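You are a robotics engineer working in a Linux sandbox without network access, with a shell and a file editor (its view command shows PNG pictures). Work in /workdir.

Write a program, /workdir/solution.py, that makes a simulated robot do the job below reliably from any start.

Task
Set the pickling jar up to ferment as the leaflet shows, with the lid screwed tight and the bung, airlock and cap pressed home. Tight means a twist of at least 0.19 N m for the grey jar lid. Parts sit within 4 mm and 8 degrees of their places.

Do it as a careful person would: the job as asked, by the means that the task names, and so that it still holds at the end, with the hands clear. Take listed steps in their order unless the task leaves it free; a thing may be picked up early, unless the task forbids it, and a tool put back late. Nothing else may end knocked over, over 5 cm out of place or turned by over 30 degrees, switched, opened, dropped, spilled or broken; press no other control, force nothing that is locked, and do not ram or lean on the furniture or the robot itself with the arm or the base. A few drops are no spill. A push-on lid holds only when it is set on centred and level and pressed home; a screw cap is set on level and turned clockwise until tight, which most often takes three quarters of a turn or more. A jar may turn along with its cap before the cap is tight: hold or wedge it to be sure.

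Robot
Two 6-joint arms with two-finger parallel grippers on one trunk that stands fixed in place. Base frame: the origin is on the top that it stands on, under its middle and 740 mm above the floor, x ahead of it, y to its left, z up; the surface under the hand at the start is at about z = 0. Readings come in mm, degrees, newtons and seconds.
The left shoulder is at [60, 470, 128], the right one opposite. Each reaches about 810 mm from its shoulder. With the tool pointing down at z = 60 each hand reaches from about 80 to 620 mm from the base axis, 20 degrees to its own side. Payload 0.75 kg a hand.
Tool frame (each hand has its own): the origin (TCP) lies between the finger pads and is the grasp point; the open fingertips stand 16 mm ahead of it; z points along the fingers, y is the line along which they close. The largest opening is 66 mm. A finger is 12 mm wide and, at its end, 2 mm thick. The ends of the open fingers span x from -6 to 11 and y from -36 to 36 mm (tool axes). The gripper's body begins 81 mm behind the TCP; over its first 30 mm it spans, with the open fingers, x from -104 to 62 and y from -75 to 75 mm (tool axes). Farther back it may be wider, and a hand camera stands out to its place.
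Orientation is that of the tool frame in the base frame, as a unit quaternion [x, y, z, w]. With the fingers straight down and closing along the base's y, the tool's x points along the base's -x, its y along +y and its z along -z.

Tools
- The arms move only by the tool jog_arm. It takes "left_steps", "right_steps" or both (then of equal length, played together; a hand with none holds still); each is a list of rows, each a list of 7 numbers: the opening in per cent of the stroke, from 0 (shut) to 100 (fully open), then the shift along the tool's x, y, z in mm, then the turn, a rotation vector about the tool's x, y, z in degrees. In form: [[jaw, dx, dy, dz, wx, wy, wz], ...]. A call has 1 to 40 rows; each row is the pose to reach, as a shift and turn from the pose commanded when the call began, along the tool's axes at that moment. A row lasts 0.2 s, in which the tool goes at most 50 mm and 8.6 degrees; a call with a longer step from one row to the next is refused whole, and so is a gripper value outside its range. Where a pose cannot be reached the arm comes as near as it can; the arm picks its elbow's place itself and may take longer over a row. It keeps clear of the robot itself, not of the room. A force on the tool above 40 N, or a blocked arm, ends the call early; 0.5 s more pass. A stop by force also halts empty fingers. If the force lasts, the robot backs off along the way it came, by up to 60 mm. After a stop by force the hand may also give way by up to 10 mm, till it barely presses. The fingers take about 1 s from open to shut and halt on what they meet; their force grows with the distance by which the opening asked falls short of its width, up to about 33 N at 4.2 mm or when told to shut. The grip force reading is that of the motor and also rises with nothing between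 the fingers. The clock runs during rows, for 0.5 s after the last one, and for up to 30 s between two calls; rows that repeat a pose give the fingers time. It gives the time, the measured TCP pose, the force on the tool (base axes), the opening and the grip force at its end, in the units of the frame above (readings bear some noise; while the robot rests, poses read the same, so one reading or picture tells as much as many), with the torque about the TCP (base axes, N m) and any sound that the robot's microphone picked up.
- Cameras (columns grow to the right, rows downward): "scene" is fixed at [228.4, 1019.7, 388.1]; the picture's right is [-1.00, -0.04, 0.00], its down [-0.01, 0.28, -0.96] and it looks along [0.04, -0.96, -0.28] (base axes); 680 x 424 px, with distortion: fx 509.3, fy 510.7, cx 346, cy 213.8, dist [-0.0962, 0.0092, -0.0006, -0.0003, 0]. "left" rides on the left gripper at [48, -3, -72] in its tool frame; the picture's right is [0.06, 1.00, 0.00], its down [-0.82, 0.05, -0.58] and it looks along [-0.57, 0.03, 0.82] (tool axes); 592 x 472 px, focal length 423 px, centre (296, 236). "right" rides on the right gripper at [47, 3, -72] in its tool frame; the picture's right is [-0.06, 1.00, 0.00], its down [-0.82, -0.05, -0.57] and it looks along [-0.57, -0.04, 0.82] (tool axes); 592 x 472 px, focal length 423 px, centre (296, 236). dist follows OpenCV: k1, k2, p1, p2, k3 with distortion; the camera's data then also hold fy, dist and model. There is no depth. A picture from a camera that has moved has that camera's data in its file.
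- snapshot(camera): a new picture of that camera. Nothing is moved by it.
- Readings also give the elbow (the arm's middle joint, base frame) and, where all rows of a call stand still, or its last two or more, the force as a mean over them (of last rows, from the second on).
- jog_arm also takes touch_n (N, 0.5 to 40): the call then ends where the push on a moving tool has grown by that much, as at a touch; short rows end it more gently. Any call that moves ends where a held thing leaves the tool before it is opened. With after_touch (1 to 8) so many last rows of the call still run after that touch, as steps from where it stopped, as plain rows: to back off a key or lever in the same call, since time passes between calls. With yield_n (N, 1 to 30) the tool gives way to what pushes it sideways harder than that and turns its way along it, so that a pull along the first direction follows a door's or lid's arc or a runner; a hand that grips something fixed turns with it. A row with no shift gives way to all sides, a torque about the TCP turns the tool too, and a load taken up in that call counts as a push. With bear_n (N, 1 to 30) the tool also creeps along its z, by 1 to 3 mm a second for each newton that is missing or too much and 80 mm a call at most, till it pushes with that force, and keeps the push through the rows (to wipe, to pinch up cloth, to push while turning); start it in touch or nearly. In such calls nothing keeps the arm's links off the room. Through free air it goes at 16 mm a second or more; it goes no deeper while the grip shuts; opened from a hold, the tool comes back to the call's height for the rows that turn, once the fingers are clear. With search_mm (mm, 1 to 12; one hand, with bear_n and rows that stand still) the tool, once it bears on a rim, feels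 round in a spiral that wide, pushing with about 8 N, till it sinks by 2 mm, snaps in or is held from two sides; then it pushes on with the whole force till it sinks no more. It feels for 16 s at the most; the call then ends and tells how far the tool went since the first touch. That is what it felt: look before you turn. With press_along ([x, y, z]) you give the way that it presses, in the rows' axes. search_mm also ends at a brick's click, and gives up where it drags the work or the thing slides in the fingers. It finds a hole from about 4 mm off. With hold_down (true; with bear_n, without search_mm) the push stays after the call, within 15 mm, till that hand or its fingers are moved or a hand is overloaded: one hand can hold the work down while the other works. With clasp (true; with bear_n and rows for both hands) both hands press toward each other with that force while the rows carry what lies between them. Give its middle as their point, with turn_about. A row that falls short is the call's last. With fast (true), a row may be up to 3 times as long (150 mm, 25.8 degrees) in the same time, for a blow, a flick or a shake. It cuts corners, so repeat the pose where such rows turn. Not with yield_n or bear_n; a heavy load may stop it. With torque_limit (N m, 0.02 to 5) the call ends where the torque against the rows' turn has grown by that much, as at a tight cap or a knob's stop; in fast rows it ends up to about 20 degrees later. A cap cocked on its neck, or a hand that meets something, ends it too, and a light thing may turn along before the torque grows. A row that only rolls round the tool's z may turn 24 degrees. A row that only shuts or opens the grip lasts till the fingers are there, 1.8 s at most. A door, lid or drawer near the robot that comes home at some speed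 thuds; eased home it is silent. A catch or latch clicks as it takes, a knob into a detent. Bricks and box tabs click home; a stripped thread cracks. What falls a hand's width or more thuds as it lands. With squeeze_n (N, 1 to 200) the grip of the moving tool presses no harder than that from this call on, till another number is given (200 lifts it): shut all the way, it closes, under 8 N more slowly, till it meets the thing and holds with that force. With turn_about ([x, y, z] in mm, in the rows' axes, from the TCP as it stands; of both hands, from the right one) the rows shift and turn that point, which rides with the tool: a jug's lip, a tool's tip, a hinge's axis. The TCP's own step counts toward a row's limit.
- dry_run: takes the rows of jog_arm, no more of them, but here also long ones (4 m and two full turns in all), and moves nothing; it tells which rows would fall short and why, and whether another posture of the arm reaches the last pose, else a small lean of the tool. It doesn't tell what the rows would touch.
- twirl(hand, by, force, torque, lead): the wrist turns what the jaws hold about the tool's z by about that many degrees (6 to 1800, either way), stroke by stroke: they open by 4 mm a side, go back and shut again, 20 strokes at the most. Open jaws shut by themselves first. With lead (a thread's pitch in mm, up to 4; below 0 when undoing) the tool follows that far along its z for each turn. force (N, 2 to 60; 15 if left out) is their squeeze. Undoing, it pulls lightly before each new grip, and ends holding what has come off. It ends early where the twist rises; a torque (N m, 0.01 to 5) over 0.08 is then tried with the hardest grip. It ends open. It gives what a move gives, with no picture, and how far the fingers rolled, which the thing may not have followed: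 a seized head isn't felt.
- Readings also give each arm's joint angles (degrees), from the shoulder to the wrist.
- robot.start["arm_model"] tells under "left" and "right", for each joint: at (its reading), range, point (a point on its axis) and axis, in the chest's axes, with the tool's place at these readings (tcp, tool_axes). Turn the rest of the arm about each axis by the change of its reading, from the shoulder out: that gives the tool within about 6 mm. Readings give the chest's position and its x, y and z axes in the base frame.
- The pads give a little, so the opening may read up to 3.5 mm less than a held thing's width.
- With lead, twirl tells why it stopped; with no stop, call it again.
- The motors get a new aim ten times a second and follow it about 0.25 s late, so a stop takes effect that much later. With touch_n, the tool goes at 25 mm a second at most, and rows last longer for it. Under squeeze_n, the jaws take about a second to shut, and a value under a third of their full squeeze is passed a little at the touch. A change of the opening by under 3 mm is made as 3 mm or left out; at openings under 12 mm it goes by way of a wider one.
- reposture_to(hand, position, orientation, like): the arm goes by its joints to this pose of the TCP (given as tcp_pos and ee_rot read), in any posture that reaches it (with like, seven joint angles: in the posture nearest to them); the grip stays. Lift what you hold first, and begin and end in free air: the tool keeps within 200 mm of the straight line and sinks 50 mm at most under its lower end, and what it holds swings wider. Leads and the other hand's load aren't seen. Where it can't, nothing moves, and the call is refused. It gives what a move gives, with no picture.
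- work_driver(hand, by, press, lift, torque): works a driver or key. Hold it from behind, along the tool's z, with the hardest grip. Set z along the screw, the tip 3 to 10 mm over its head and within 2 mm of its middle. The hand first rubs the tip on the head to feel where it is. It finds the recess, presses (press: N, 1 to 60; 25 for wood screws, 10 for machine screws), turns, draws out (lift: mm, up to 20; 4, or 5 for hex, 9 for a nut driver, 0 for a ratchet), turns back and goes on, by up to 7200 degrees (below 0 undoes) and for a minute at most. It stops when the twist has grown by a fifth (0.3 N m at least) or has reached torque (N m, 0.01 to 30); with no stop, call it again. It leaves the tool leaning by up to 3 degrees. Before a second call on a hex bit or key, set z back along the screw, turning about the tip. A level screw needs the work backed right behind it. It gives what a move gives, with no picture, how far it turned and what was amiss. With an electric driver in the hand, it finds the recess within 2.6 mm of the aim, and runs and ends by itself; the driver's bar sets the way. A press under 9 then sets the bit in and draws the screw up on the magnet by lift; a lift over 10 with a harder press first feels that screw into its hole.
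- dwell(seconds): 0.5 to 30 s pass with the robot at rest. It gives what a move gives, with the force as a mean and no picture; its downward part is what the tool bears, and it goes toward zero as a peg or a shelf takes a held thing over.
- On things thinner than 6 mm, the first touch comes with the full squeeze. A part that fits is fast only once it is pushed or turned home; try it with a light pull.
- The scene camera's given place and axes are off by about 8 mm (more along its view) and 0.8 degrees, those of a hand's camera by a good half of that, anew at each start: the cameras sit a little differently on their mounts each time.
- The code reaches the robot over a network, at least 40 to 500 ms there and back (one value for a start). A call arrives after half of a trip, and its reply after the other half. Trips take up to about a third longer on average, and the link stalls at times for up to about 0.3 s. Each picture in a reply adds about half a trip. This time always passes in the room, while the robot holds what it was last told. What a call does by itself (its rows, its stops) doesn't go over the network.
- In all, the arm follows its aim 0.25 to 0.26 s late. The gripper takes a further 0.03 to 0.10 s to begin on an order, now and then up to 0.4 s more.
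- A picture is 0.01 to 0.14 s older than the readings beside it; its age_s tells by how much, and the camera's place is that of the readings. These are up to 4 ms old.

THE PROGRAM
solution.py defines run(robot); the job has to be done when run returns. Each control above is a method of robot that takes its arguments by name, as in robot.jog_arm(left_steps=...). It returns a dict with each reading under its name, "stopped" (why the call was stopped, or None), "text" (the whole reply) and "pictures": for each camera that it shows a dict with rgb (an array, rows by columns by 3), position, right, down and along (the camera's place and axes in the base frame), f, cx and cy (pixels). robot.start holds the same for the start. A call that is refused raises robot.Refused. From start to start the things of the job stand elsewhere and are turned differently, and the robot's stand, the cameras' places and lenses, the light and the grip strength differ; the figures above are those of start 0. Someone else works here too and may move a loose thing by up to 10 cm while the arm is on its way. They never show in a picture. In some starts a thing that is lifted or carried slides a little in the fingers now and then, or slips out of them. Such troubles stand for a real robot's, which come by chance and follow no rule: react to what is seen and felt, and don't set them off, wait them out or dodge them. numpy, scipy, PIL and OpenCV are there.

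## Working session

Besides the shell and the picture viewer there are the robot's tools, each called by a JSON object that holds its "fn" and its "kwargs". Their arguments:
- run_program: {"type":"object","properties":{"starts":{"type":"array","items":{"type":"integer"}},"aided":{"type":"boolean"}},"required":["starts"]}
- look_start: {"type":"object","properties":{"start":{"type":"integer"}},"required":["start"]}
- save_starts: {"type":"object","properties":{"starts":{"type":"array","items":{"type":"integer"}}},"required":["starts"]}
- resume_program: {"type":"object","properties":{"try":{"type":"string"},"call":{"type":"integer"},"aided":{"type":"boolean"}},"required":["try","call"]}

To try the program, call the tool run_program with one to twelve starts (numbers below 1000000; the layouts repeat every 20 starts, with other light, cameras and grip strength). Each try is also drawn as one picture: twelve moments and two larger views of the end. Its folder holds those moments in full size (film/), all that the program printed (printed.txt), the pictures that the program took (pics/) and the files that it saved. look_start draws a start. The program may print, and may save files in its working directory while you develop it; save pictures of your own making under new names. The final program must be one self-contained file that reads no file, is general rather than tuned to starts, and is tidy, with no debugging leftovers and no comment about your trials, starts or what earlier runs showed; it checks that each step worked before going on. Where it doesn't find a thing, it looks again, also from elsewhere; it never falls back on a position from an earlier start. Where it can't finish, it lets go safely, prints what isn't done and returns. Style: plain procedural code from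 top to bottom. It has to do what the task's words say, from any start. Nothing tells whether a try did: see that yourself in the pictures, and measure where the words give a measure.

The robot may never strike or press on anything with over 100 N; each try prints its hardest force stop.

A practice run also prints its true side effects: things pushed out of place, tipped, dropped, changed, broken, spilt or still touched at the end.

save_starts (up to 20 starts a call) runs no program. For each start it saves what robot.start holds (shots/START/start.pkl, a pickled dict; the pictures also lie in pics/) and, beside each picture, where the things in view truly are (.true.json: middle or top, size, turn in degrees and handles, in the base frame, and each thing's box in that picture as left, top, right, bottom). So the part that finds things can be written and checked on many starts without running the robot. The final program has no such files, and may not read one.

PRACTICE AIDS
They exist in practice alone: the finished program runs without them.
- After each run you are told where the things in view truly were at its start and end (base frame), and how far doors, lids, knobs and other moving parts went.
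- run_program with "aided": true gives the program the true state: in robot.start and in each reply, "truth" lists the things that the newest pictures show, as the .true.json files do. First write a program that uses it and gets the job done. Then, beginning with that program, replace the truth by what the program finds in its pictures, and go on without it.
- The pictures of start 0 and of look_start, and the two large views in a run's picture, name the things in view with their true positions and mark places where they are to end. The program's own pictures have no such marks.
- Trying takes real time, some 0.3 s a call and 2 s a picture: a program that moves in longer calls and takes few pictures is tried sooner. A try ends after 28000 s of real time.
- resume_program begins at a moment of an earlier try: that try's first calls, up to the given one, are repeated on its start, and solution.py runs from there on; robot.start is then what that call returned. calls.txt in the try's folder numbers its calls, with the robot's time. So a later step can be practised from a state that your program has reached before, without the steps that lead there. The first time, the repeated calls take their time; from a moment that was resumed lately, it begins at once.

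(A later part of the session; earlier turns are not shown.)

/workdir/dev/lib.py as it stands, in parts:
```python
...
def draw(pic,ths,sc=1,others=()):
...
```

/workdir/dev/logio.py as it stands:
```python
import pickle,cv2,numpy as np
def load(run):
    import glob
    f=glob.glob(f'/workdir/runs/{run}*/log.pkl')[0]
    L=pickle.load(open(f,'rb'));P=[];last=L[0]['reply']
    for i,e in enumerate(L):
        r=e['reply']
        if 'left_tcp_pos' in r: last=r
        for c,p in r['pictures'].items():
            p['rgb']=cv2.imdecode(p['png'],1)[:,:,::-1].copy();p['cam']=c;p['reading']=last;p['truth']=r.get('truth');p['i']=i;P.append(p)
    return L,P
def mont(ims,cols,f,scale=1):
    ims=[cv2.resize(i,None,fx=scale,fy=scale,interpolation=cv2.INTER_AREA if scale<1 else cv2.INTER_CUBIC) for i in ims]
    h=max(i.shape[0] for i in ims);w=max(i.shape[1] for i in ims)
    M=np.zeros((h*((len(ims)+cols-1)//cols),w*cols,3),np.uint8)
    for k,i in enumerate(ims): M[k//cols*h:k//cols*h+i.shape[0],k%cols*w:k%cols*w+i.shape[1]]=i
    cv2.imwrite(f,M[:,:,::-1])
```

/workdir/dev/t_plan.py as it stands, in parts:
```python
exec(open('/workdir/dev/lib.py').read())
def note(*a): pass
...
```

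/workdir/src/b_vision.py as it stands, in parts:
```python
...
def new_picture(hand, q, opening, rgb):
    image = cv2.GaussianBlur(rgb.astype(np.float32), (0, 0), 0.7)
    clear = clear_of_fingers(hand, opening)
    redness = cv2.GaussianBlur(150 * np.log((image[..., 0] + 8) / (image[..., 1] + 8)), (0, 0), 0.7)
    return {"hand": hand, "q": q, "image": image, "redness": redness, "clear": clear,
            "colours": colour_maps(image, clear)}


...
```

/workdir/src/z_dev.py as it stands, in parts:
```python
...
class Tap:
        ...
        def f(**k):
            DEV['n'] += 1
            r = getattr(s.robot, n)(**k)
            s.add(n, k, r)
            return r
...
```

```bash
cd /workdir; cat > dev/tr.py <<'E'
import pickle,sys
D=pickle.load(open(f'/workdir/runs/{sys.argv[1]}/dev.pkl','rb'))
lo,hi=int(sys.argv[2]),int(sys.argv[3])
last=None
for i,e in enumerate(D['log']):
    if lo<=i<=hi and e['reply'].get('png'):
        row=[(t['name'].split()[-1],t['centre'],t['yaw'],t['tilt'],t['foot_top_z']) for t in e['reply'].get('truth') or [] if t['name'].split()[-1] in sys.argv[4:]]
        if row!=last: print(i,e['call'],row)
        last=row
E
python3 dev/tr.py 009_start30 140 232 lid jar; echo; python3 dev/tr.py 009_start23 100 200 lid jar; echo;  python3 dev/tr.py 009_start31 100 200 lid jar; echo;  python3 dev/tr.py 009_start38 100 200 lid jar; grep -n -B1 -A1 'heard' runs/009_start3[018]/notes.txt | cut -c1-230
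```

```text
140 snapshot [('jar', [102.0, -219.0, 63.0], -12.0, 0, [0.0, 126.0]), ('lid', [102.0, -220.0, 180.0], 169.0, 0, [155.0, 205.0])]
145 snapshot [('jar', [102.0, -219.0, 63.0], -12.0, 0, [0.0, 126.0]), ('lid', [101.0, -219.0, 156.0], 169.0, 0, [131.0, 182.0])]
149 snapshot [('jar', [102.0, -219.0, 63.0], -12.0, 0, [0.0, 126.0]), ('lid', [102.0, -219.0, 141.0], 169.0, 0, [116.0, 166.0])]
164 snapshot [('jar', [102.0, -219.0, 63.0], -12.0, 0, [0.0, 126.0]), ('lid', [102.0, -219.0, 139.0], -39.0, 0, [114.0, 164.0])]
191 snapshot [('jar', [102.0, -220.0, 63.0], -13.0, 0, [0.0, 126.0]), ('lid', [102.0, -220.0, 136.0], 23.0, 0, [111.0, 161.0])]
218 snapshot [('jar', [102.0, -221.0, 63.0], -14.0, 0, [0.0, 126.0]), ('lid', [102.0, -221.0, 136.0], 32.0, 0, [111.0, 161.0])]
228 snapshot [('jar', [103.0, -221.0, 63.0], -14.0, 0, [0.0, 126.0]), ('lid', [103.0, -221.0, 139.0], -37.0, 0, [114.0, 164.0])]

101 snapshot [('jar', [141.0, -3.0, 63.0], -81.0, 0, [0.0, 126.0]), ('lid', [326.0, -276.0, 25.0], -4.0, 0, [0.0, 50.0])]
108 snapshot [('jar', [141.0, -3.0, 63.0], -81.0, 0, [0.0, 126.0]), ('lid', [141.0, -1.0, 174.0], 40.0, 1, [148.0, 200.0])]
114 snapshot [('jar', [141.0, -3.0, 63.0], -81.0, 0, [0.0, 126.0]), ('lid', [138.0, 0.0, 153.0], 41.0, 1, [127.0, 179.0])]
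118 snapshot [('jar', [141.0, -3.0, 63.0], -81.0, 0, [0.0, 126.0]), ('lid', [141.0, -3.0, 141.0], 42.0, 0, [116.0, 166.0])]
134 snapshot [('jar', [141.0, -3.0, 63.0], -81.0, 0, [0.0, 126.0]), ('lid', [141.0, -3.0, 139.0], 178.0, 0, [114.0, 164.0])]
161 snapshot [('jar', [140.0, -3.0, 63.0], -82.0, 0, [0.0, 126.0]), ('lid', [140.0, -3.0, 136.0], -116.0, 0, [111.0, 161.0])]
188 snapshot [('jar', [140.0, -3.0, 63.0], -82.0, 0, [0.0, 126.0]), ('lid', [140.0, -3.0, 135.0], -132.0, 0, [110.0, 160.0])]
198 snapshot [('jar', [140.0, -3.0, 63.0], -82.0, 0, [0.0, 126.0]), ('lid', [140.0, -3.0, 138.0], 79.0, 0, [113.0, 163.0])]

102 snapshot [('jar', [157.0, -80.0, 63.0], 75.0, 0, [0.0, 126.0]), ('lid', [156.0, -80.0, 175.0], 151.0, 0, [150.0, 201.0])]
105 snapshot [('jar', [157.0, -80.0, 63.0], 75.0, 0, [0.0, 126.0]), ('lid', [156.0, -78.0, 154.0], 151.0, 0, [128.0, 179.0])]
109 snapshot [('jar', [157.0, -80.0, 63.0], 75.0, 0, [0.0, 126.0]), ('lid', [157.0, -80.0, 141.0], 151.0, 0, [116.0, 166.0])]
124 snapshot [('jar', [157.0, -80.0, 63.0], 75.0, 0, [0.0, 126.0]), ('lid', [157.0, -80.0, 139.0], -60.0, 0, [114.0, 164.0])]
151 snapshot [('jar', [157.0, -80.0, 63.0], 75.0, 0, [0.0, 126.0]), ('lid', [157.0, -80.0, 136.0], 2.0, 0, [111.0, 161.0])]
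178 snapshot [('jar', [157.0, -80.0, 63.0], 75.0, 0, [0.0, 126.0]), ('lid', [157.0, -80.0, 135.0], -22.0, 0, [110.0, 160.0])]
188 snapshot [('jar', [156.0, -80.0, 63.0], 75.0, 0, [0.0, 126.0]), ('lid', [156.0, -80.0, 137.0], 115.0, 0, [112.0, 162.0])]

101 snapshot [('jar', [138.0, -85.0, 63.0], -154.0, 0, [0.0, 126.0]), ('lid', [399.0, -415.0, 25.0], -110.0, 0, [0.0, 50.0])]
108 snapshot [('jar', [138.0, -85.0, 63.0], -154.0, 0, [0.0, 126.0]), ('lid', [136.0, -85.0, 177.0], -35.0, 0, [152.0, 202.0])]
114 snapshot [('jar', [138.0, -85.0, 63.0], -154.0, 0, [0.0, 126.0]), ('lid', [137.0, -84.0, 156.0], -34.0, 0, [130.0, 181.0])]
118 snapshot [('jar', [138.0, -85.0, 63.0], -154.0, 0, [0.0, 126.0]), ('lid', [138.0, -85.0, 141.0], -34.0, 0, [116.0, 166.0])]
129 snapshot [('jar', [138.0, -85.0, 63.0], -154.0, 0, [0.0, 126.0]), ('lid', [138.0, -85.0, 140.0], 178.0, 0, [115.0, 165.0])]
156 snapshot [('jar', [138.0, -86.0, 63.0], -154.0, 0, [0.0, 126.0]), ('lid', [138.0, -86.0, 136.0], -120.0, 0, [111.0, 161.0])]
183 snapshot [('jar', [137.0, -86.0, 63.0], -155.0, 0, [0.0, 126.0]), ('lid', [137.0, -86.0, 136.0], -171.0, 0, [111.0, 161.0])]
193 snapshot [('jar', [137.0, -86.0, 63.0], -155.0, 0, [0.0, 126.0]), ('lid', [137.0, -86.0, 139.0], 123.0, 0, [114.0, 164.0])]
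runs/009_start30/notes.txt-370-[270 381]    look r lid:0.84/0.3[ 0.1 -0.2 -0.3] collar:0.87/0.5[ 0.1 -0.3  0.2] HELD 0.83 mine [  2.   -1.4 164.4] true [  0.   0. 165.] tilt 1
runs/009_start30/notes.txt:371:[271 381]    >> right joints allow a turn about the tool's z of: [210.0, -130.0] | heard: snap
runs/009_start30/notes.txt-372-[271 383]    bear 10 None base [  0.4   0.  -11.9] tilt [-1.2  0. ] F [1.19, 2.3, 32.05] Mz -0.01 open 26.9
--
runs/009_start30/notes.txt-431-[313 429]    look r lid:0.74/0.1[-0.4  0.7 -0.1] HELD 0.52 mine [ -0.   -1.9 185. ] true [ -1.  -3. 196.] tilt 5
runs/009_start30/notes.txt:432:[314 429]    >> right joints allow a turn about the tool's z of: [150.0, -200.0] | heard: snap
runs/009_start30/notes.txt-433-[314 431]    bear 25 None base [ -3.6  -1.5 -35.2] tilt [ 1.3 -4.2] F [5.23, 6.79, 30.7] Mz -0.03 open 35.4
--
runs/009_start30/notes.txt-501-[362 489]    look r lid:0.88/0.3[-0.4 -0.4  0.5] collar:0.85/0.5[-0.2 -0.3  0.6] airloc:1.00/0.3[ 0.2 -0.5  0.6] HELD 0.95 mine [  0.7  -1.3 227.8] true [  0.   0. 230.] tilt 1
runs/009_start30/notes.txt:502:[363 489]    >> right joints allow a turn about the tool's z of: [150.0, -190.0] | heard: snap | stops so far: 1, the hardest at 42 N
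runs/009_start30/notes.txt-503-[363 491]    bear 10 None base [  0.   -0.3 -11.4] tilt [-0.2 -0.3] F [0.59, 1.39, 26.01] Mz -0.01 open 42.4
--
runs/009_start31/notes.txt-331-[234 350]    look r lid:0.87/0.3[-0.1 -0.2 -0.6] collar:0.90/0.5[-0.5  0.7  1.1] HELD 0.87 mine [  0.4  -0.4 164.2] true [  1.   0. 163.] tilt 0
runs/009_start31/notes.txt:332:[235 350]    >> right joints allow a turn about the tool's z of: [40.0, -300.0] | heard: snap
runs/009_start31/notes.txt-333-[235 352]    bear 15 None base [ -1.5   1.4 -11.5] tilt [ 3.7 -4.4] F [-0.55, -4.25, 25.95] Mz 0.0 open 26.8
--
runs/009_start31/notes.txt-378-[268 395]    look l lid:0.93/0.1[-1.   1.3 -1. ] bung:1.00/0.1[-1.9  2.4 -0. ] HELD 0.90 mine [ -0.4   2.1 193.6] true [  0.   2. 194.] tilt 3
runs/009_start31/notes.txt:379:[269 395]    >> left joints allow a turn about the tool's z of: [220.0, -120.0] | heard: snap | stops so far: 1, the hardest at 46 N
runs/009_start31/notes.txt-380-[269 397]    bear 15 None base [ -3.1   2.1 -20.4] tilt [1.8 2.1] F [5.16, -11.72, 30.55] Mz 0.17 open 34.6
--
runs/009_start38/notes.txt-332-[239 433]    look r lid:0.83/0.3[ 0.3 -0.2 -0.7] collar:0.90/0.5[ 0.2  0.1 -0.3] HELD 0.99 mine [ -0.3  -2.  164.7] true [  0.  -1. 165.] tilt 4
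runs/009_start38/notes.txt:333:[240 433]    >> right joints allow a turn about the tool's z of: [170.0, -170.0] | heard: snap
runs/009_start38/notes.txt-334-[240 436]    bear 15 None base [  0.3   1.1 -11.7] tilt [-2.1 -4.6] F [1.15, -5.74, 29.08] Mz 0.04 open 26.9
--
runs/009_start38/notes.txt-425-[303 540]    relaxed base [ -1.2  -0.3 -29.5] tilt [0.3 1. ] F [-0.66, -2.83, -2.49] Mz -0.05 open 20.7
runs/009_start38/notes.txt:426:[304 540]    >> right joints allow a turn about the tool's z of: [300.0, -40.0] | heard: thud
runs/009_start38/notes.txt-427-[305 542]    >> right joints allow a turn about the tool's z of: [300.0, -40.0]
--
runs/009_start38/notes.txt-475-[338 594]    relaxed base [  5.    0.4 -20. ] tilt [-39.1 -22.9] F [-0.46, -2.6, -0.91] Mz -0.01 open 42.2
runs/009_start38/notes.txt:476:[339 594]    >> right joints allow a turn about the tool's z of: [300.0, -40.0] | heard: thud
runs/009_start38/notes.txt-477-[340 596]    >> right joints allow a turn about the tool's z of: [300.0, -40.0]
```

```bash
cd /workdir; grep -v '>>\|turn [0-9]' runs/009_start23/notes.txt | cut -c1-200 | tail -22 | head -8; echo; grep -v '>>\|turn [0-9]' runs/009_start38/notes.txt | cut -c1-200 | awk '/plan airlock/{f=1} f' | head -44; echo;  grep -v '>>\|turn [0-9]' runs/009_start31/notes.txt | cut -c1-200 | awk '/plan airlock/{f=1} f' | head -28; grep -h 'plan\|placed' runs/009_start31/notes.txt | cut -c1-200 | head -8
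```

```text
[134 196]    look r  HELD 0.89 mine [  1.5  -1.5 139.1] true [  0.   0. 139.] tilt 0
[161 234]    look r  HELD 0.88 mine [  1.6  -1.6 136.1] true [  0.   0. 136.] tilt 0
[188 271]    look r  HELD 0.87 mine [  1.5  -2.1 135.9] true [  0.   0. 135.] tilt 0
[195 286]    relaxed base [  2.6  -1.3 -12.8] tilt [0.1 0.5] F [-0.14, -0.63, 3.84] Mz -0.04 open 42.5
[198 289]    look r lid:0.87/0.9[-0.9 -0.5  2.6]
[198 289] placed lid mine [  1.6  -1.7 136.8] true [([0.0, 0.0, 138.0], 0, 79.0)] jar [140.0, -3.0, 63.0] -82.0
[198 289] plan collar {'hand': 'left', 'tilt': np.float64(0.0), 'pick': np.float64(0.0), 'put': np.float64(-45.0), 'cost': np.float64(0.38954804381684405), 'spot': None}
[201 298]    look l collar:0.84/1.0[-0.2 -0.2 -0.4]

[251 450] plan airlock {'hand': 'right', 'tilt': np.float64(-45.0), 'pick': np.float64(-180.0), 'put': np.float64(-120.0), 'cost': np.float64(1.194132184141516), 'spot': None}
[253 456]    look r jar:0.97/0.7[ 0.  -4.2  4.5] airloc:0.99/1.0[-0.2 -0.1  0.3] collar:0.52/0.4[-13.8   7.7   5.7] bung:0.71/0.9[ 2.1 -1.1  3.2]
[255 458]    look r airloc:0.52/1.0[0.9 1.6 0.2] collar:0.89/0.2[-7.9  4.7  2.4] bung:1.00/0.4[-0.6  0.8  0.4]
[259 466] gripped airlock 34.7 [-10.6   0.7  17.1] [ 0.7  0.  -0.7]
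[262 474]    look r collar:0.54/0.3[-1.2  0.1 -3.7] HELD 0.97 mine [ -1.1  -3.5 236.6] true [  0.  -3. 237.] tilt 1
[262 474] in hand 0.97 [-10.   -0.2  17.6] [ 0.7  0.  -0.7]
[263 477]    before trim base [-0.7  0.1  9.1] tilt [ 0.2 -0.6] F [-0.1, 2.4, 2.8] Mz -0.07 open 34.7
[266 479]    look r lid:0.85/0.3[-0.5  0.  -0.3] collar:0.57/0.3[-0.3 -0.3 -4.1] HELD 0.96 mine [ -0.   -2.3 220.7] true [  1.  -2. 221.] tilt 0
[266 479]    after trim base [ 0.8 -0.2  6.3] tilt [-0.1 -0.5] F [0.7, 0.4, 2.2] Mz -0.08 open 34.7
[267 482]    down 4 base [-0.4 -0.4 -2.5] tilt [0.1 0. ] F [-0.3, -0.4, 2.3] Mz -0.1 open 34.7
[268 484]    down 18 base [ -0.5   0.4 -17.9] tilt [-0.1  0.2] F [1.7, 1.6, 3.5] Mz -0.1 open 34.7
[269 486]    bear 5 None base [ -1.9  -1.7 -18.2] tilt [ 0.6 -0. ] F [4.3, 9.35, 8.47] Mz 0.02 open 34.7
[270 486]    look r lid:0.76/0.2[-0.5 -0.2 -3.9] collar:0.57/0.2[ -0.4  -0.7 -10.4] HELD 1.00 mine [ -1.6  -2.8 196.2] true [ -1.  -2. 197.] tilt 3
[271 489]    bear 10 None base [ -1.3  -0.8 -18.6] tilt [ 0.  -2.1] F [3.79, 3.36, 12.68] Mz 0.02 open 34.7
[272 489]    look r lid:0.77/0.2[0.5 0.1 0.9] collar:0.76/0.2[0.1 0.7 0.1] HELD 1.00 mine [ -1.6  -3.1 195.9] true [ -1.  -3. 196.] tilt 5
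[273 492]    bear 15 None base [ -1.7  -0.8 -22. ] tilt [-0.6 -4. ] F [5.99, 10.54, 31.78] Mz -0.09 open 34.7
[274 492]    look r lid:0.88/0.2[ 0.5 -0.1 -0.6] collar:0.79/0.2[ 0.4  0.2 -0.2] HELD 0.73 mine [ -9.2  -3.2 196.4] true [ -1.  -3. 196.] tilt 6
[275 494]    bear 20 None base [-17.7   0.3 -19.2] tilt [12.4 -5.7] F [7.12, 2.66, 27.64] Mz 0.08 open 34.7
[276 494]    look r lid:0.91/0.1[-0.4  0.   0. ] collar:0.78/0.1[ 0.9 -0.3 -6.4] HELD 0.76 mine [-10.   -4.7 198.3] true [ -2.  -3. 197.] tilt 6
[277 497]    bear 25 None base [-20.1  -2.1 -25.8] tilt [13.1 -6. ] F [6.25, 6.9, 28.91] Mz 0.07 open 34.0
[278 497]    look r lid:0.52/0.3[ 0.3  0.3 -1. ] collar:0.78/0.1[-0.   0.2  1.1] HELD 0.58 mine [ -2.5  -7.5 183.7] true [ -1.  -2. 196.] tilt 5
[279 500]    bear 30 stopped in row 5 (right hand): the held thing left the tool; the commanded pose is now the measured one base [-22.4 -17.4 -64.5] tilt [ -0.2 -14.6] F [3.5, 4.44, 10.14] Mz 0.05 op
[280 500]    look r lid:0.75/0.3[-0.7  0.2  0.2] collar:0.81/0.3[-0.   0.3  0.5] bung:0.52/0.6[-0.4 -1.   1.8] HELD 0.37 mine [-23.2 -28.6 148.5] true [  0.   0. 197.] tilt 0
[281 502]    relaxed base [-22.5 -17.7 -65.4] tilt [ -0.1 -14.3] F [0.41, -0.7, -1.35] Mz 0.03 open 0.0
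[284 506]    look r lid:0.59/0.5[-0.2 -0.2 -1.3] collar:0.60/0.3[ 0.1 -0.2  0.6] bung:0.34/0.6[-0.6 -1.7  6.9] airloc:0.29/0.6[0.2 0.2 1.1]
[284 506] placed airlock mine [-23.3 -29.  196.6] true [([0.0, 0.0, 197.0], 0, -170.0)] jar [137.0, -86.0, 63.0] -154.0
[284 506] plan float {'hand': 'right', 'tilt': np.float64(0.0), 'pick': np.float64(-180.0), 'put': np.float64(-150.0), 'cost': np.float64(0.027253817734576063), 'spot': None}
[286 511]    look r jar:0.98/1.0[-4.2 -1.7 -0.1] float:0.98/1.0[0.8 0.1 1.1]
[288 514]    look r float:0.99/1.0[0.4 0.1 0.2]
[294 523] gripped float 20.7 [ 1.1 -0.  24.4] [-0.  0. -1.]
[297 530]    look r bung:0.40/0.3[-1.3  0.1 -9.1] airloc:0.19/0.8[-0.2  0.2 -3.3] HELD 0.85 mine [-22.5 -30.5 273.9] true [-21. -30. 277.] tilt 0
[297 530] in hand 0.85 [-0.2 -0.1 27.4] [-0.1  0.  -1. ]
[298 532]    before trim base [ 1.3 -1.2 12.2] tilt [-0.5 -1.5] F [-0.2, -0.3, 2.4] Mz -0.02 open 20.7
[300 534]    look r bung:0.73/0.2[-1.3  0.7 -0.4] airloc:0.17/0.8[ 0.4 -0.3 -0.7] HELD 0.83 mine [-22.9 -28.6 255.5] true [-21. -27. 258.] tilt 3
[300 534]    after trim base [0.3 0.1 4.9] tilt [-0.1 -0.3] F [-0.3, -1.9, -0.1] Mz -0.02 open 20.7
[301 536]    down 4 base [-1.2  0.6 -4.3] tilt [0.1 0.1] F [0.7, 3.9, 2.8] Mz 0.08 open 20.7
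[302 538]    down 25 base [ -0.4   0.  -29.5] tilt [0.1 1. ] F [1.1, 8.5, 3.6] Mz 0.03 open 20.7
[303 540]    relaxed base [ -1.2  -0.3 -29.5] tilt [0.3 1. ] F [-0.66, -2.83, -2.49] Mz -0.05 open 20.7
[306 544]    look r airloc:0.15/1.0[-0.2  0.8 -1. ]
[306 544] placed float mine [-24.3 -28.7 204.6] true [] jar [137.0, -86.0, 63.0] -154.0
[306 544] plan cap {'hand': 'right', 'tilt': np.float64(0.0), 'pick': np.float64(-180.0), 'put': np.float64(-150.0), 'cost': np.float64(1.3944757494793933), 'spot': None}
[308 548]    look r cap:0.81/1.0[-1.  -0.4 -2. ]
[310 551]    look r cap:0.96/1.0[-0.8 -0.8  0.8]
[314 558] gripped cap 42.2 [-1.   1.4 13.1] [-0. -0. -1.]

[242 358] plan airlock {'hand': 'left', 'tilt': np.float64(50.0), 'pick': np.float64(0.0), 'put': np.float64(-60.0), 'cost': np.float64(1.2479408114646238), 'spot': None}
[245 368]    look l airloc:0.91/0.8[ 0.1 -0.3 -0.4]
[247 370]    look l airloc:0.90/0.8[ 0.4 -0.2  0.3]
[253 376] gripped airlock 34.6 [12.5 -1.4 13.6] [-0.8  0.  -0.7]
[256 384]    look l  HELD 0.94 mine [  1.1  -0.3 231.1] true [  1.   0. 232.] tilt 1
[256 384] in hand 0.94 [12.5  0.1 13.2] [-0.8  0.  -0.6]
[257 385]    before trim base [-0.5 -0.3  1. ] tilt [ 0.  -0.5] F [0.3, -7.6, 1.4] Mz 0.1 open 34.6
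[262 388]    look l  HELD 0.94 mine [  0.8  -1.7 215.7] true [  1.  -1. 216.] tilt 1
[262 388]    after trim base [-0.2 -0.9  3.6] tilt [ 0.1 -0.2] F [0.3, -5.4, -1.5] Mz -0.06 open 34.6
[263 390]    down 4 base [-0.7  0.9 -3.7] tilt [ 0.4 -0.1] F [0.0, -7.1, 0.7] Mz 0.12 open 34.6
[264 392]    down 18 base [ -0.6   0.2 -10. ] tilt [0.1 0.9] F [0.3, -3.9, 2.0] Mz 0.13 open 34.6
[265 393]    bear 5 None base [ -1.8   2.1 -18.2] tilt [1.1 0.3] F [2.1, -3.15, 7.1] Mz -0.05 open 34.6
[266 393]    look l lid:1.00/0.1[-0.6  1.1 -1.1] bung:0.92/0.1[-1.6  2.3  0.6] HELD 0.83 mine [  0.    1.2 193.8] true [  0.   2. 195.] tilt 1
[267 395]    bear 10 None base [ -2.9   3.6 -18.8] tilt [ 2.  -0.7] F [2.32, 0.01, 13.62] Mz -0.13 open 34.6
[268 395]    look l lid:0.93/0.1[-1.   1.3 -1. ] bung:1.00/0.1[-1.9  2.4 -0. ] HELD 0.90 mine [ -0.4   2.1 193.6] true [  0.   2. 194.] tilt 3
[269 397]    bear 15 None base [ -3.1   2.1 -20.4] tilt [1.8 2.1] F [5.16, -11.72, 30.55] Mz 0.17 open 34.6
[270 397]    look l lid:0.95/0.1[-0.9  1.6 -1. ] bung:0.63/0.2[-2.3  3.2  3.2] HELD 0.86 mine [ -0.2   1.8 192.8] true [  0.   2. 194.] tilt 3
[271 399]    bear 20 None base [ -3.    2.1 -22. ] tilt [1.5 2.3] F [7.02, -5.19, 29.93] Mz -0.12 open 34.4
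[272 399]    look l lid:0.74/0.1[-0.  -0.2 -1.8] bung:0.43/0.4[-2.4  3.1  3. ] HELD 0.76 mine [ -0.3   1.8 192.7] true [  0.   1. 194.] tilt 3
[273 401]    bear 25 None base [-10.2  12.4 -36.9] tilt [ 4.5 -1.8] F [5.55, -11.58, 33.2] Mz 0.08 open 34.0
[274 401]    look l lid:0.87/0.2[-0.5  0.6 -1. ] collar:0.57/0.4[-0.   0.6  1.2] HELD 0.47 mine [ -6.3   7.2 169.4] true [  0.   2. 194.] tilt 2
[275 403]    bear 30 None base [-14.3  12.5 -42.3] tilt [ 9. -7.] F [7.15, -1.83, 30.82] Mz -0.12 open 34.2
[276 403]    look l lid:0.48/0.2[-1.   0.5 -1. ] collar:0.48/0.3[-0.5 -0.3 -0.3] HELD 0.48 mine [-10.   12.1 171.4] true [ -1.   2. 194.] tilt 2
(robot))
    ~~~~~~~~~^^^^^^^^^^^^
  File "solution.py", line 1337, in run
    fit_part(name)
    ~~~~~~~~^^^^^^
[21 25] plan plate {'hand': 'right', 'tilt': np.float64(5.0), 'pick': np.float64(45.0), 'put': np.float64(60.0), 'cost': np.float64(0.37107261338120245), 'spot': None}
[49 83] placed plate mine [  0.8  -2.8 106.6] true [([-1.0, -1.0, 106.0], 0, -44.0)] jar [157.0, -80.0, 63.0] 75.0
[49 83] plan first weight {'hand': 'left', 'tilt': np.float64(10.0), 'pick': np.float64(-120.0), 'put': np.float64(-75.0), 'cost': np.float64(3.0788615609720926), 'spot': None}
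[67 111] placed first weight mine [ -0.6  -3.  100.3] true [] jar [157.0, -80.0, 63.0] 75.0
[67 111] plan second weight {'hand': 'left', 'tilt': np.float64(10.0), 'pick': np.float64(-45.0), 'put': np.float64(-90.0), 'cost': np.float64(2.501188072014239), 'spot': None}
[92 148] placed second weight mine [  0.2  -2.3 115.1] true [([-1.0, -2.0, 100.0], 0, -127.0)] jar [157.0, -80.0, 63.0] 75.0
[92 148] plan lid {'hand': 'right', 'tilt': np.float64(0.0), 'pick': np.float64(90.0), 'put': np.float64(135.0), 'cost': np.float64(0.0044160084078787454), 'spot': None}
[188 288] placed lid mine [ -0.   -1.6 136.2] true [([0.0, 0.0, 137.0], 0, 115.0)] jar [156.0, -80.0, 63.0] 75.0
```

```bash
cd /workdir; sed -n '/plan first/,/plan second/p' runs/009_start31/notes.txt | grep -v '>>' | cut -c1-220; python3 dev/tr.py 009_start31 0 75 weight; cat > dev/show.py <<'E'
exec(open('/workdir/dev/lib.py').read())
run=sys.argv[1];D=pickle.load(open(f'/workdir/runs/{run}/dev.pkl','rb'))
ims=[]
for n in map(int,sys.argv[2:]):
    k=min(D['looks'],key=lambda k:abs(k['n']-n));h=k['hand']
    for a,b in zip((things,held,errors,mount),k['before']): a.clear();a.update(b)
    rgb=cv2.imdecode(D['log'][k['i']]['reply']['png'][h],1)[:,:,::-1]
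    p=new_picture(h,k['q'],k['opening'],np.ascontiguousarray(rgb))
    ths=[f for f in k['fits'].values() if f['shown']>0]+([k['part']] if k['part'] else [])
    im=draw(p,ths,1,ths);cv2.putText(im,str(k['n']),(5,20),0,.7,(255,255,0),2);ims.append(im)
    print(k['n'],{n:(round(f['score'],2),round(f['shown'],2),round(float(f['support']),2)) for n,f in k['fits'].items()})
while len(ims)%3 and len(ims)>3: ims.append(0*ims[0])
cv2.imwrite('/workdir/tmp/show.png',np.vstack([np.hstack(ims[i:i+3]) for i in range(0,len(ims),3)])[:,:,::-1])
E
python3 dev/show.py 009_start23 201; cp tmp/show.png tmp/show1.png;  python3 dev/show.py 009_start30 297 307 321 337 343 376
```

```text
[49 83] plan first weight {'hand': 'left', 'tilt': np.float64(10.0), 'pick': np.float64(-120.0), 'put': np.float64(-75.0), 'cost': np.float64(3.0788615609720926), 'spot': None}
[52 90]    look l jar:0.95/0.8[ 0.4 -8.7 -0.9] first :0.90/1.0[-0.   0.6  1.3]
[54 92]    look l 
[56 95] gripped first weight 0.0 [ 1.3  0.  11.8] [-0.2 -0.  -1. ]
[59 101]    look l plate:1.00/0.3[-0.4  0.3  1.5]
[59 101] in hand 0.27 [ 1.3  0.  11.8] [-0.2 -0.  -1. ]
[60 103]    before trim base [-0.2  0.3  3.2] tilt [ 0.1 -0.1] F [1.3, -7.0, 2.4] Mz 0.0 open 0.0
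[61 103]    look l plate:1.00/0.2[-0.2  0.3 -0.4]
[61 103]    after trim base [-0.2  0.3  3.2] tilt [ 0.1 -0.1] F [1.3, -7.0, 2.4] Mz 0.0 open 0.0
[62 105]    down 4 base [-1.  -0.4 -3.5] tilt [0.1 0. ] F [2.3, -8.9, 6.8] Mz -0.02 open 0.0
[63 106]    down 19 base [-1.  -0.8 -3.3] tilt [-0.1  1.6] F [-0.6, -4.1, 14.4] Mz -0.04 open 0.0
[64 107]    relaxed base [-0.9 -0.8 -3.3] tilt [-0.3  1.6] F [-0.44, 1.72, 8.06] Mz 0.01 open 0.0
[67 111]    look l plate:0.94/0.6[ 0.  -0.5 -0.3] first :0.26/0.5[-0.4  2.1  3.9]
[67 111] placed first weight mine [ -0.6  -3.  100.3] true [] jar [157.0, -80.0, 63.0] 75.0
[67 111] plan second weight {'hand': 'left', 'tilt': np.float64(10.0), 'pick': np.float64(-45.0), 'put': np.float64(-90.0), 'cost': np.float64(2.501188072014239), 'spot': None}
0 start [('weight', [186.0, 259.0, 8.0], 126.0, 0, [0.0, 15.0]), ('weight', [476.0, 160.0, 8.0], -83.0, 0, [0.0, 15.0])]
54 snapshot [('weight', [275.0, 274.0, 8.0], 123.0, 0, [0.0, 15.0]), ('weight', [476.0, 160.0, 8.0], -83.0, 0, [0.0, 15.0])]
201 {'collar': (0.36, np.float64(0.96), 0.84)}
297 {}
307 {'bung': (1.0, 0.0, 0.0)}
321 {}
337 {'jar': (0.0, 0.0, 0.0), 'plate': (1.0, 0.0, 0.0), 'first weight': (1.0, 0.0, 0.0), 'second weight': (1.0, 0.0, 0.0), 'lid': (1.0, np.float64(0.39), 0.92), 'collar': (1.0, np.float64(0.49), 0.62), 'bung': (1.0, 0.0, 0.0), 'airlock': (1.0, np.float64(0.71), 0.98)}
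343 {'jar': (0.0, 0.0, 0.0), 'plate': (1.0, 0.0, 0.0), 'first weight': (1.0, 0.0, 0.0), 'second weight': (1.0, 0.0, 0.0), 'lid': (1.0, np.float64(0.35), 0.81), 'collar': (1.0, np.float64(0.36), 0.66), 'bung': (1.0, 0.0, 0.0), 'airlock': (1.0, np.float64(1.0), 0.99), 'float': (1.0, 0.0, 0.0)}
376 {'jar': (0.0, 0.0, 0.0), 'plate': (1.0, 0.0, 0.0), 'first weight': (1.0, 0.0, 0.0), 'second weight': (1.0, 0.0, 0.0), 'lid': (1.0, np.float64(0.32), 0.83), 'collar': (1.0, np.float64(0.31), 0.6), 'bung': (1.0, 0.0, 0.0), 'airlock': (1.0, np.float64(0.19), 1.0), 'float': (1.0, 0.0, 0.0), 'cap': (1.0, np.float64(1.0), 0.94)}
```

View /workdir/tmp/show.png

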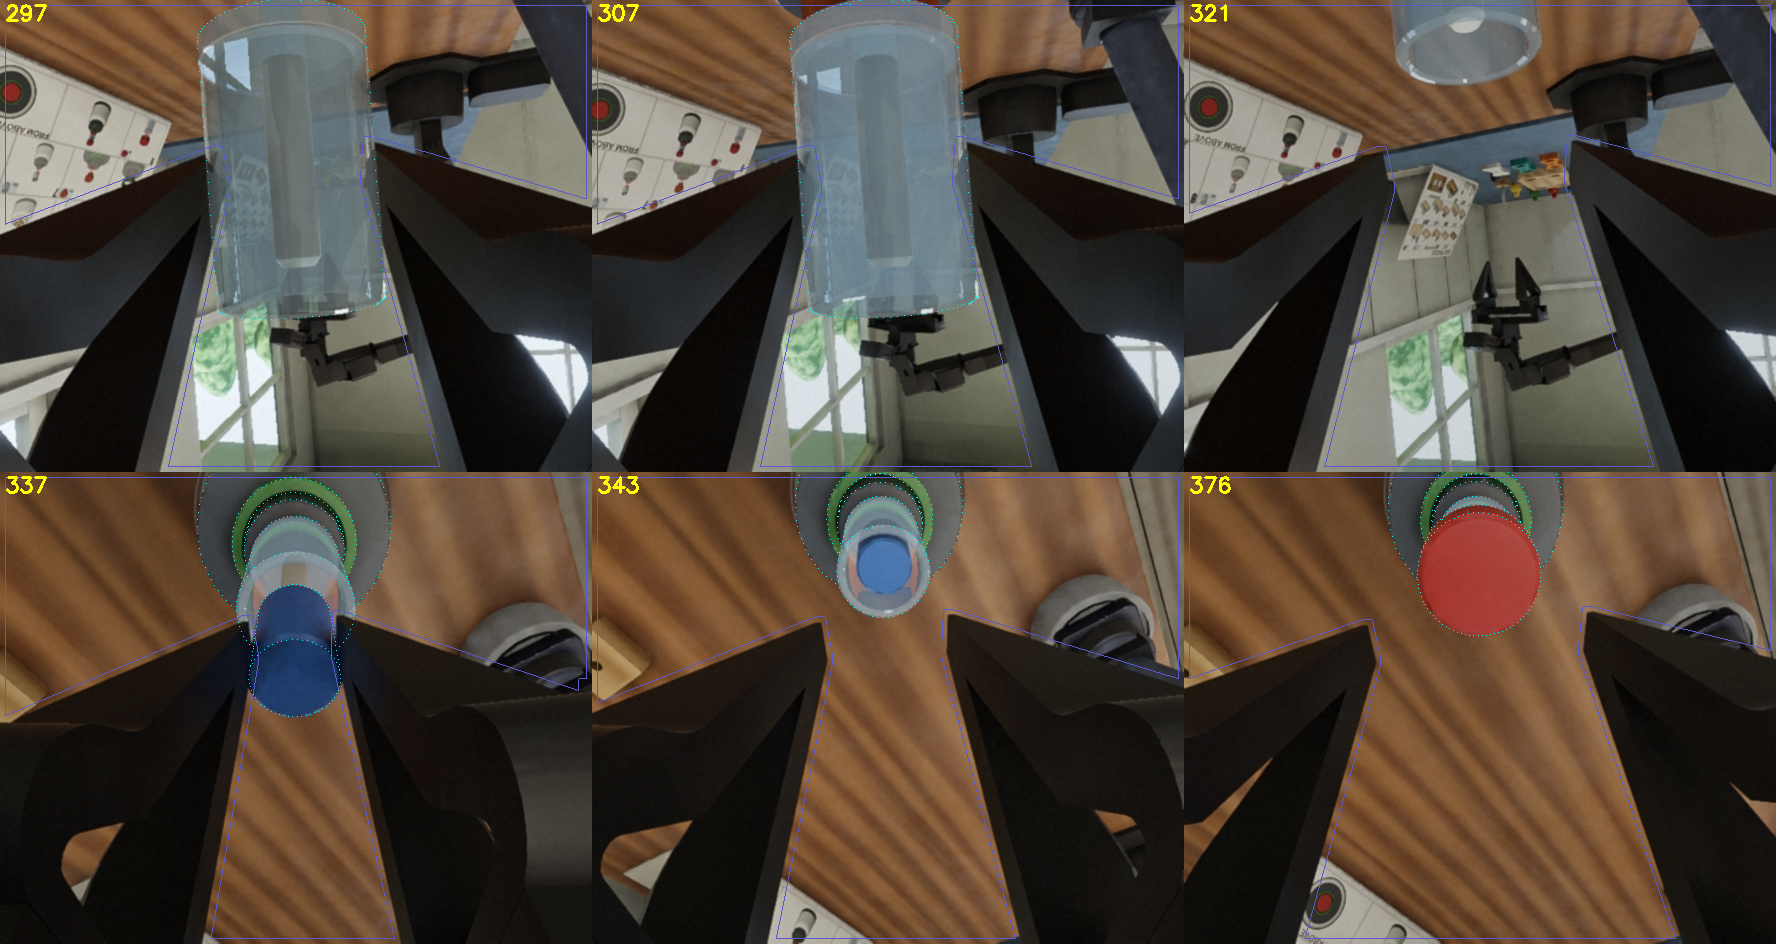

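View /workdir/tmp/show1.png

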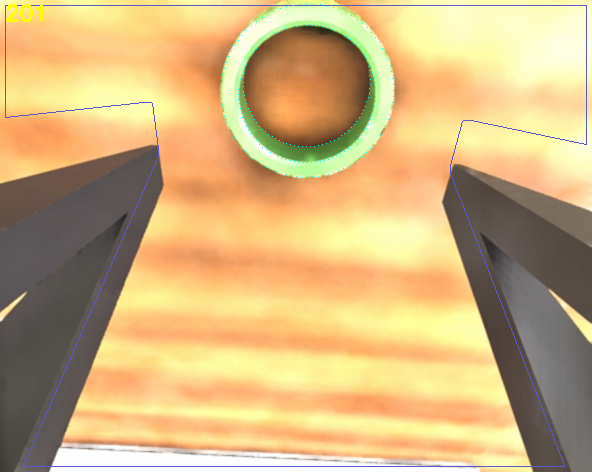

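```bash
cd /workdir; cat > dev/pics.py <<'E'
import pickle,sys,cv2,numpy as np
D=pickle.load(open(f'/workdir/runs/{sys.argv[1]}/dev.pkl','rb'))
print(D['mount'])
cam,lo,hi=sys.argv[2],int(sys.argv[3]),int(sys.argv[4])
ims=[]
for i,e in enumerate(D['log']):
    if lo<=i<=hi and cam in e['reply'].get('png',{}):
        im=cv2.resize(cv2.imdecode(e['reply']['png'][cam],1),(395,315),interpolation=cv2.INTER_AREA);cv2.putText(im,str(i),(5,20),0,.6,(0,255,255),2);ims.append(im)
while len(ims)%4: ims.append(0*ims[0])
cv2.imwrite('/workdir/tmp/show.png',np.vstack([np.hstack(ims[i:i+4]) for i in range(0,len(ims),4)]))
E
python3 dev/pics.py 009_start23 left 0 40
```

```text
{'left': array([ 37.72489552,  -4.64898057, -70.08245937]), 'right': array([ 46.66322788,   3.07240431, -71.84169395])}
```

View /workdir/tmp/show.png

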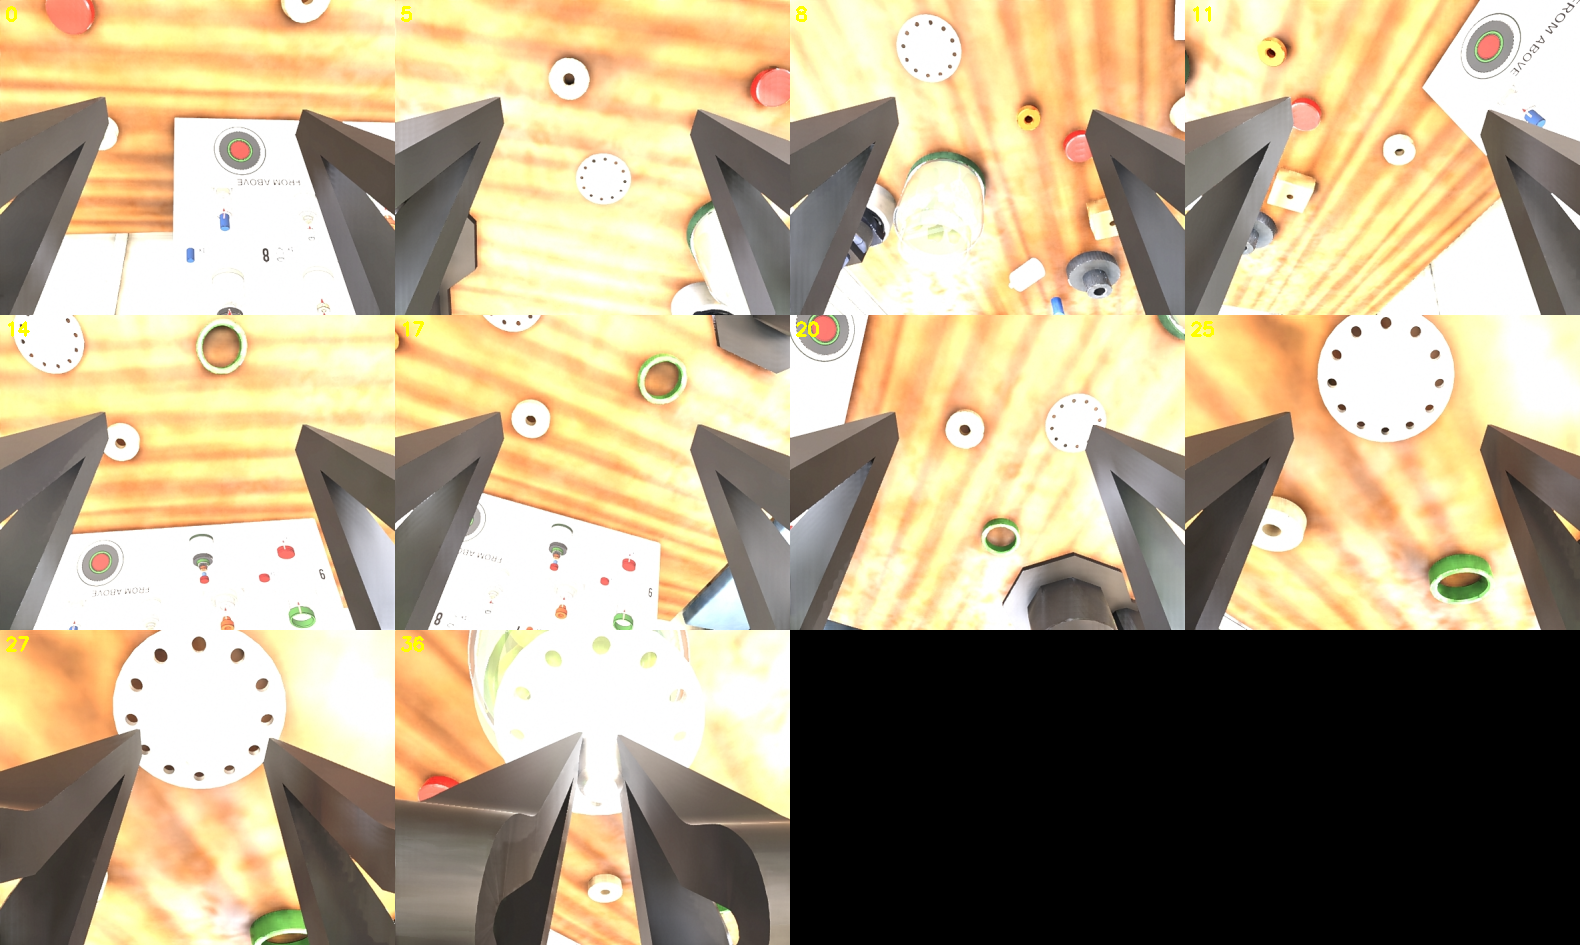

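```bash
cd /workdir; python3 - <<'E'
import glob,cv2,numpy as np,re
def st(f):
    im=cv2.imread(f);m=im[:120]
    return f"{np.median(m.reshape(-1,3),0)[::-1].astype(int)} sat{(im.max(2)>=250).mean():.2f}"
for d in sorted(glob.glob('runs/00[789]*')):
    out=[]
    for c in ('left','right'):
        fs=sorted(glob.glob(f'{d}/pics/*{c}.png'))
        if fs: out.append(st(fs[0])+' '+st(fs[min(3,len(fs)-1)]))
    print(d[5:],' | '.join(out))
for d in sorted(glob.glob('shots/*'),key=lambda s:int(s.split('/')[-1])):
    print(d,' | '.join(st(sorted(glob.glob(f'{d}/pics/*{c}.png'))[0]) for c in ('left','right','scene')))
E
```

```text
007_start20 [158 110  73] sat0.00 [160 112  73] sat0.00 | [166 115  74] sat0.00 [168 116  72] sat0.00
007_start21 [125  81  49] sat0.00 [130  90  53] sat0.00 | [119  82  58] sat0.00 [132  88  55] sat0.00
007_start22 [117  82  54] sat0.00 [139 102  72] sat0.00 | [125  85  51] sat0.00 [130  86  51] sat0.00
007_start23 [255 220 141] sat0.71 [255 238 154] sat0.70 | [121  82  59] sat0.00 [122  82  56] sat0.00
007_start24 [142  94  54] sat0.00 [133  85  45] sat0.00 | [118  80  45] sat0.00 [126  87  49] sat0.00
007_start25 [132  88  51] sat0.00 [133  95  59] sat0.00 | [127  86  57] sat0.00 [141  94  63] sat0.00
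007_start26 [113  73  44] sat0.00 [123  86  56] sat0.00 | [117  74  44] sat0.00 [122  76  45] sat0.00
007_start27 [131  87  49] sat0.00 [131  90  53] sat0.00 | [128  86  45] sat0.00 [140  88  46] sat0.00
007_start28 [119  84  52] sat0.00 [119  84  52] sat0.00 | [120  78  44] sat0.00 [120  78  44] sat0.00
007_start29 [172 112  66] sat0.07 [174 118  70] sat0.02 | [153 114  69] sat0.00 [146  97  56] sat0.00
008_start28 [119  84  52] sat0.00 [131 109  75] sat0.00 | [120  78  44] sat0.00 [122  79  46] sat0.00
008_start30 [148 108  70] sat0.00 [162 113  74] sat0.00 | [115  79  49] sat0.00 [127  88  55] sat0.00
008_start31 [176 121  74] sat0.04 [148 104  66] sat0.00 | [163 113  71] sat0.00 [146 100  65] sat0.00
008_start32 [121  74  42] sat0.00 [117  73  42] sat0.00 | [140  94  57] sat0.00 [156  94  55] sat0.00
008_start33 [104  71  44] sat0.00 [99 70 44] sat0.00 | [109  66  37] sat0.00 [112  67  39] sat0.00
008_start34 [132  94  60] sat0.00 [111  83  51] sat0.00 | [128  87  53] sat0.00 [143  96  58] sat0.00
008_start35 [147  95  58] sat0.00 [144 100  66] sat0.00 | [113  73  43] sat0.00 [119  77  45] sat0.00
008_start36 [136  96  59] sat0.00 [141  95  59] sat0.00 | [151 104  64] sat0.00 [157 104  62] sat0.00
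008_start37 [143  98  62] sat0.00 [135  98  67] sat0.00 | [97 68 41] sat0.00 [113  71  42] sat0.00
008_start38 [115  79  48] sat0.00 [135  98  67] sat0.00 | [115  80  51] sat0.00 [95 66 41] sat0.00
008_start39 [109  67  36] sat0.00 [101  76  42] sat0.00 | [120  75  39] sat0.00 [111  67  35] sat0.00
009_start23 [255 220 141] sat0.71 [255 250 167] sat0.72 | [121  82  59] sat0.00 [136  94  60] sat0.00
009_start30 [148 108  70] sat0.00 [156 110  74] sat0.00 | [115  79  49] sat0.00 [135  96  65] sat0.00
009_start31 [176 121  74] sat0.04 [152 108  68] sat0.00 | [163 113  71] sat0.00 [152 107  69] sat0.00
009_start38 [115  79  48] sat0.00 [134  98  68] sat0.00 | [115  80  51] sat0.00 [107  76  46] sat0.00
shots/0 [140  96  61] sat0.00 | [142  96  59] sat0.00 | [147 145 129] sat0.00
shots/1 [114  71  41] sat0.00 | [174 116  77] sat0.02 | [159 150 128] sat0.01
shots/2 [119  70  38] sat0.00 | [112  82  48] sat0.00 | [146 148 118] sat0.00
shots/3 [109  65  36] sat0.00 | [110  64  38] sat0.00 | [145 140 126] sat0.00
shots/4 [118  86  56] sat0.00 | [115  83  55] sat0.00 | [146 146 131] sat0.02
shots/5 [122  80  50] sat0.00 | [108  70  47] sat0.00 | [133 125 106] sat0.00
shots/6 [117  76  46] sat0.00 | [154 104  68] sat0.00 | [151 141 125] sat0.00
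shots/7 [125  84  54] sat0.00 | [138  87  54] sat0.00 | [164 154 137] sat0.00
shots/8 [121  81  48] sat0.00 | [118  74  42] sat0.00 | [145 136 116] sat0.00
shots/9 [126  87  53] sat0.00 | [115  79  45] sat0.00 | [139 140 130] sat0.00
shots/10 [117  86  52] sat0.00 | [127  84  49] sat0.00 | [138 144 130] sat0.00
shots/11 [137  93  59] sat0.00 | [151 102  66] sat0.00 | [144 132 107] sat0.00
shots/12 [126  83  43] sat0.00 | [121  81  44] sat0.00 | [165 161 142] sat0.01
shots/13 [124  83  48] sat0.00 | [122  82  47] sat0.00 | [143 136 115] sat0.00
shots/14 [133  97  59] sat0.00 | [137  82  45] sat0.00 | [160 147 129] sat0.02
shots/15 [132  87  56] sat0.00 | [109  68  42] sat0.00 | [124 124 107] sat0.00
shots/16 [147 113  83] sat0.00 | [176 124  89] sat0.01 | [156 153 147] sat0.00
shots/17 [118  95  65] sat0.00 | [112  73  44] sat0.00 | [142 147 130] sat0.00
shots/18 [152  94  55] sat0.00 | [127  76  42] sat0.00 | [133 134 111] sat0.00
shots/19 [120  80  45] sat0.00 | [104  67  37] sat0.00 | [141 136 115] sat0.00
```

```bash
cd /workdir; python3 - <<'E'
import pickle
D=pickle.load(open('runs/009_start30/dev.pkl','rb'))
L=D['log']
for i in (271,316): print({k:v for k,v in L[i]['reply'].items() if k not in('truth','png') and not k.startswith(('left','chest'))})
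D=pickle.load(open('runs/009_start31/dev.pkl','rb'))
L=D['log']
for e in L[-3:]: print(e['call'],str(e['args'])[:300],e['reply']['stopped'],e['reply']['left_tcp_pos'],e['reply']['left_joint angles'])
E
grep -n 'stopped in' runs/009_start31/notes.txt | cut -c1-400; head -c 600 runs/009_start30/calls.txt; cat runs/009_start30/printed.txt | head
```

```text
{'stopped': None, 'clock': 383.2, 'right_tcp_pos': [94.2, -219.6, 182.0], 'right_ee_rot': [0.864, -0.503, -0.029, 0.008], 'right_contact_force': [1.8, 0.6, 33.2], 'right_mean force': [1.19, 2.3, 32.05], 'right_ft_torque': [-0.22, -0.05, -0.01], 'right_opening': 26.9, 'right_gripper_force': 33.3, 'right_joint angles': [79.5, -19.6, 0.0, 119.0, 3.4, 80.4, -40.6], 'right_elbow': [51.9, -514.0, 431.1], "right joints allow a turn about the tool's z of": [210.0, -130.0], 'heard': 'snap'}
{'stopped': 'stopped in row 3 (right hand): the force on the tool passed its limit at 42 N (the readings are from after the stop); the commanded pose is now the measured one', 'clock': 432.4, 'right_tcp_pos': [95.2, -234.0, 198.9], 'right_ee_rot': [-0.522, 0.733, 0.294, 0.322], 'right_contact_force': [-0.1, 1.6, 0.2], 'right_ft_torque': [-0.38, -0.05, -0.06], 'right_opening': 35.2, 'right_gripper_force': 32.6, 'right_joint angles': [88.2, -56.3, 0.0, 150.3, -13.8, 35.7, 24.6], 'right_elbow': [53.0, -686.0, 344.0], "right joints allow a turn about the tool's z of": [150.0, -200.0], 'stops so far': '1, the hardest at 42 N', 'stopped in row 3 (right hand)': 'the force on the tool passed its limit at 42 N (the readings are from after the stop); the commanded pose is now the measured one'}
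335:[237 352]    >> right joints allow a turn about the tool's z of: [40.0, -300.0] | stops so far: 1, the hardest at 46 N | stopped in row 5 (right hand): the force on the tool passed its limit at 46 N (the readings are
336:[237 354]    bear 20 stopped in row 5 (right hand): the force on the tool passed its limit at 46 N (the readings are from after the stop); the commanded pose is now the measured one base [ -1.2   1.4 -12.1] tilt [ 3.6 -4.4] F [1.61, 5.24, 41.51] Mz 0.02 open 26.8
1 0.8 s reposture_to
2 1.6 s reposture_to
3 7.2 s jog_arm
4 8.4 s jog_arm
5 8.5 s snapshot
6 8.6 s snapshot
7 11.6 s jog_arm
8 11.7 s snapshot
9 11.8 s snapshot
10 14.3 s jog_arm
11 14.3 s snapshot
12 14.5 s snapshot
13 17.3 s jog_arm
14 17.4 s snapshot
15 17.5 s snapshot
16 19.7 s jog_arm
17 19.8 s snapshot
18 19.9 s snapshot
19 23.5 s jog_arm
20 23.6 s snapshot
21 23.7 s snapshot
22 42.0 s jog_arm
23 43.3 s jog_arm
24 46.0 s jog_arm
25 46.0 s snapshot
26 47.6 s jog_arm
27 47.7 s snapshot
28 49.2 s jog_arm
29 50.0 s jog_arm
30 50.8 s jog_arm
31 52.4 s jog_arm
32 54.0 s jog_arm
33 57.2 s jog_a1349s real, cpu 27Traceback (most recent call last):
  File "<stdin>", line 7, in <module>
KeyError: 'left_tcp_pos'
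```

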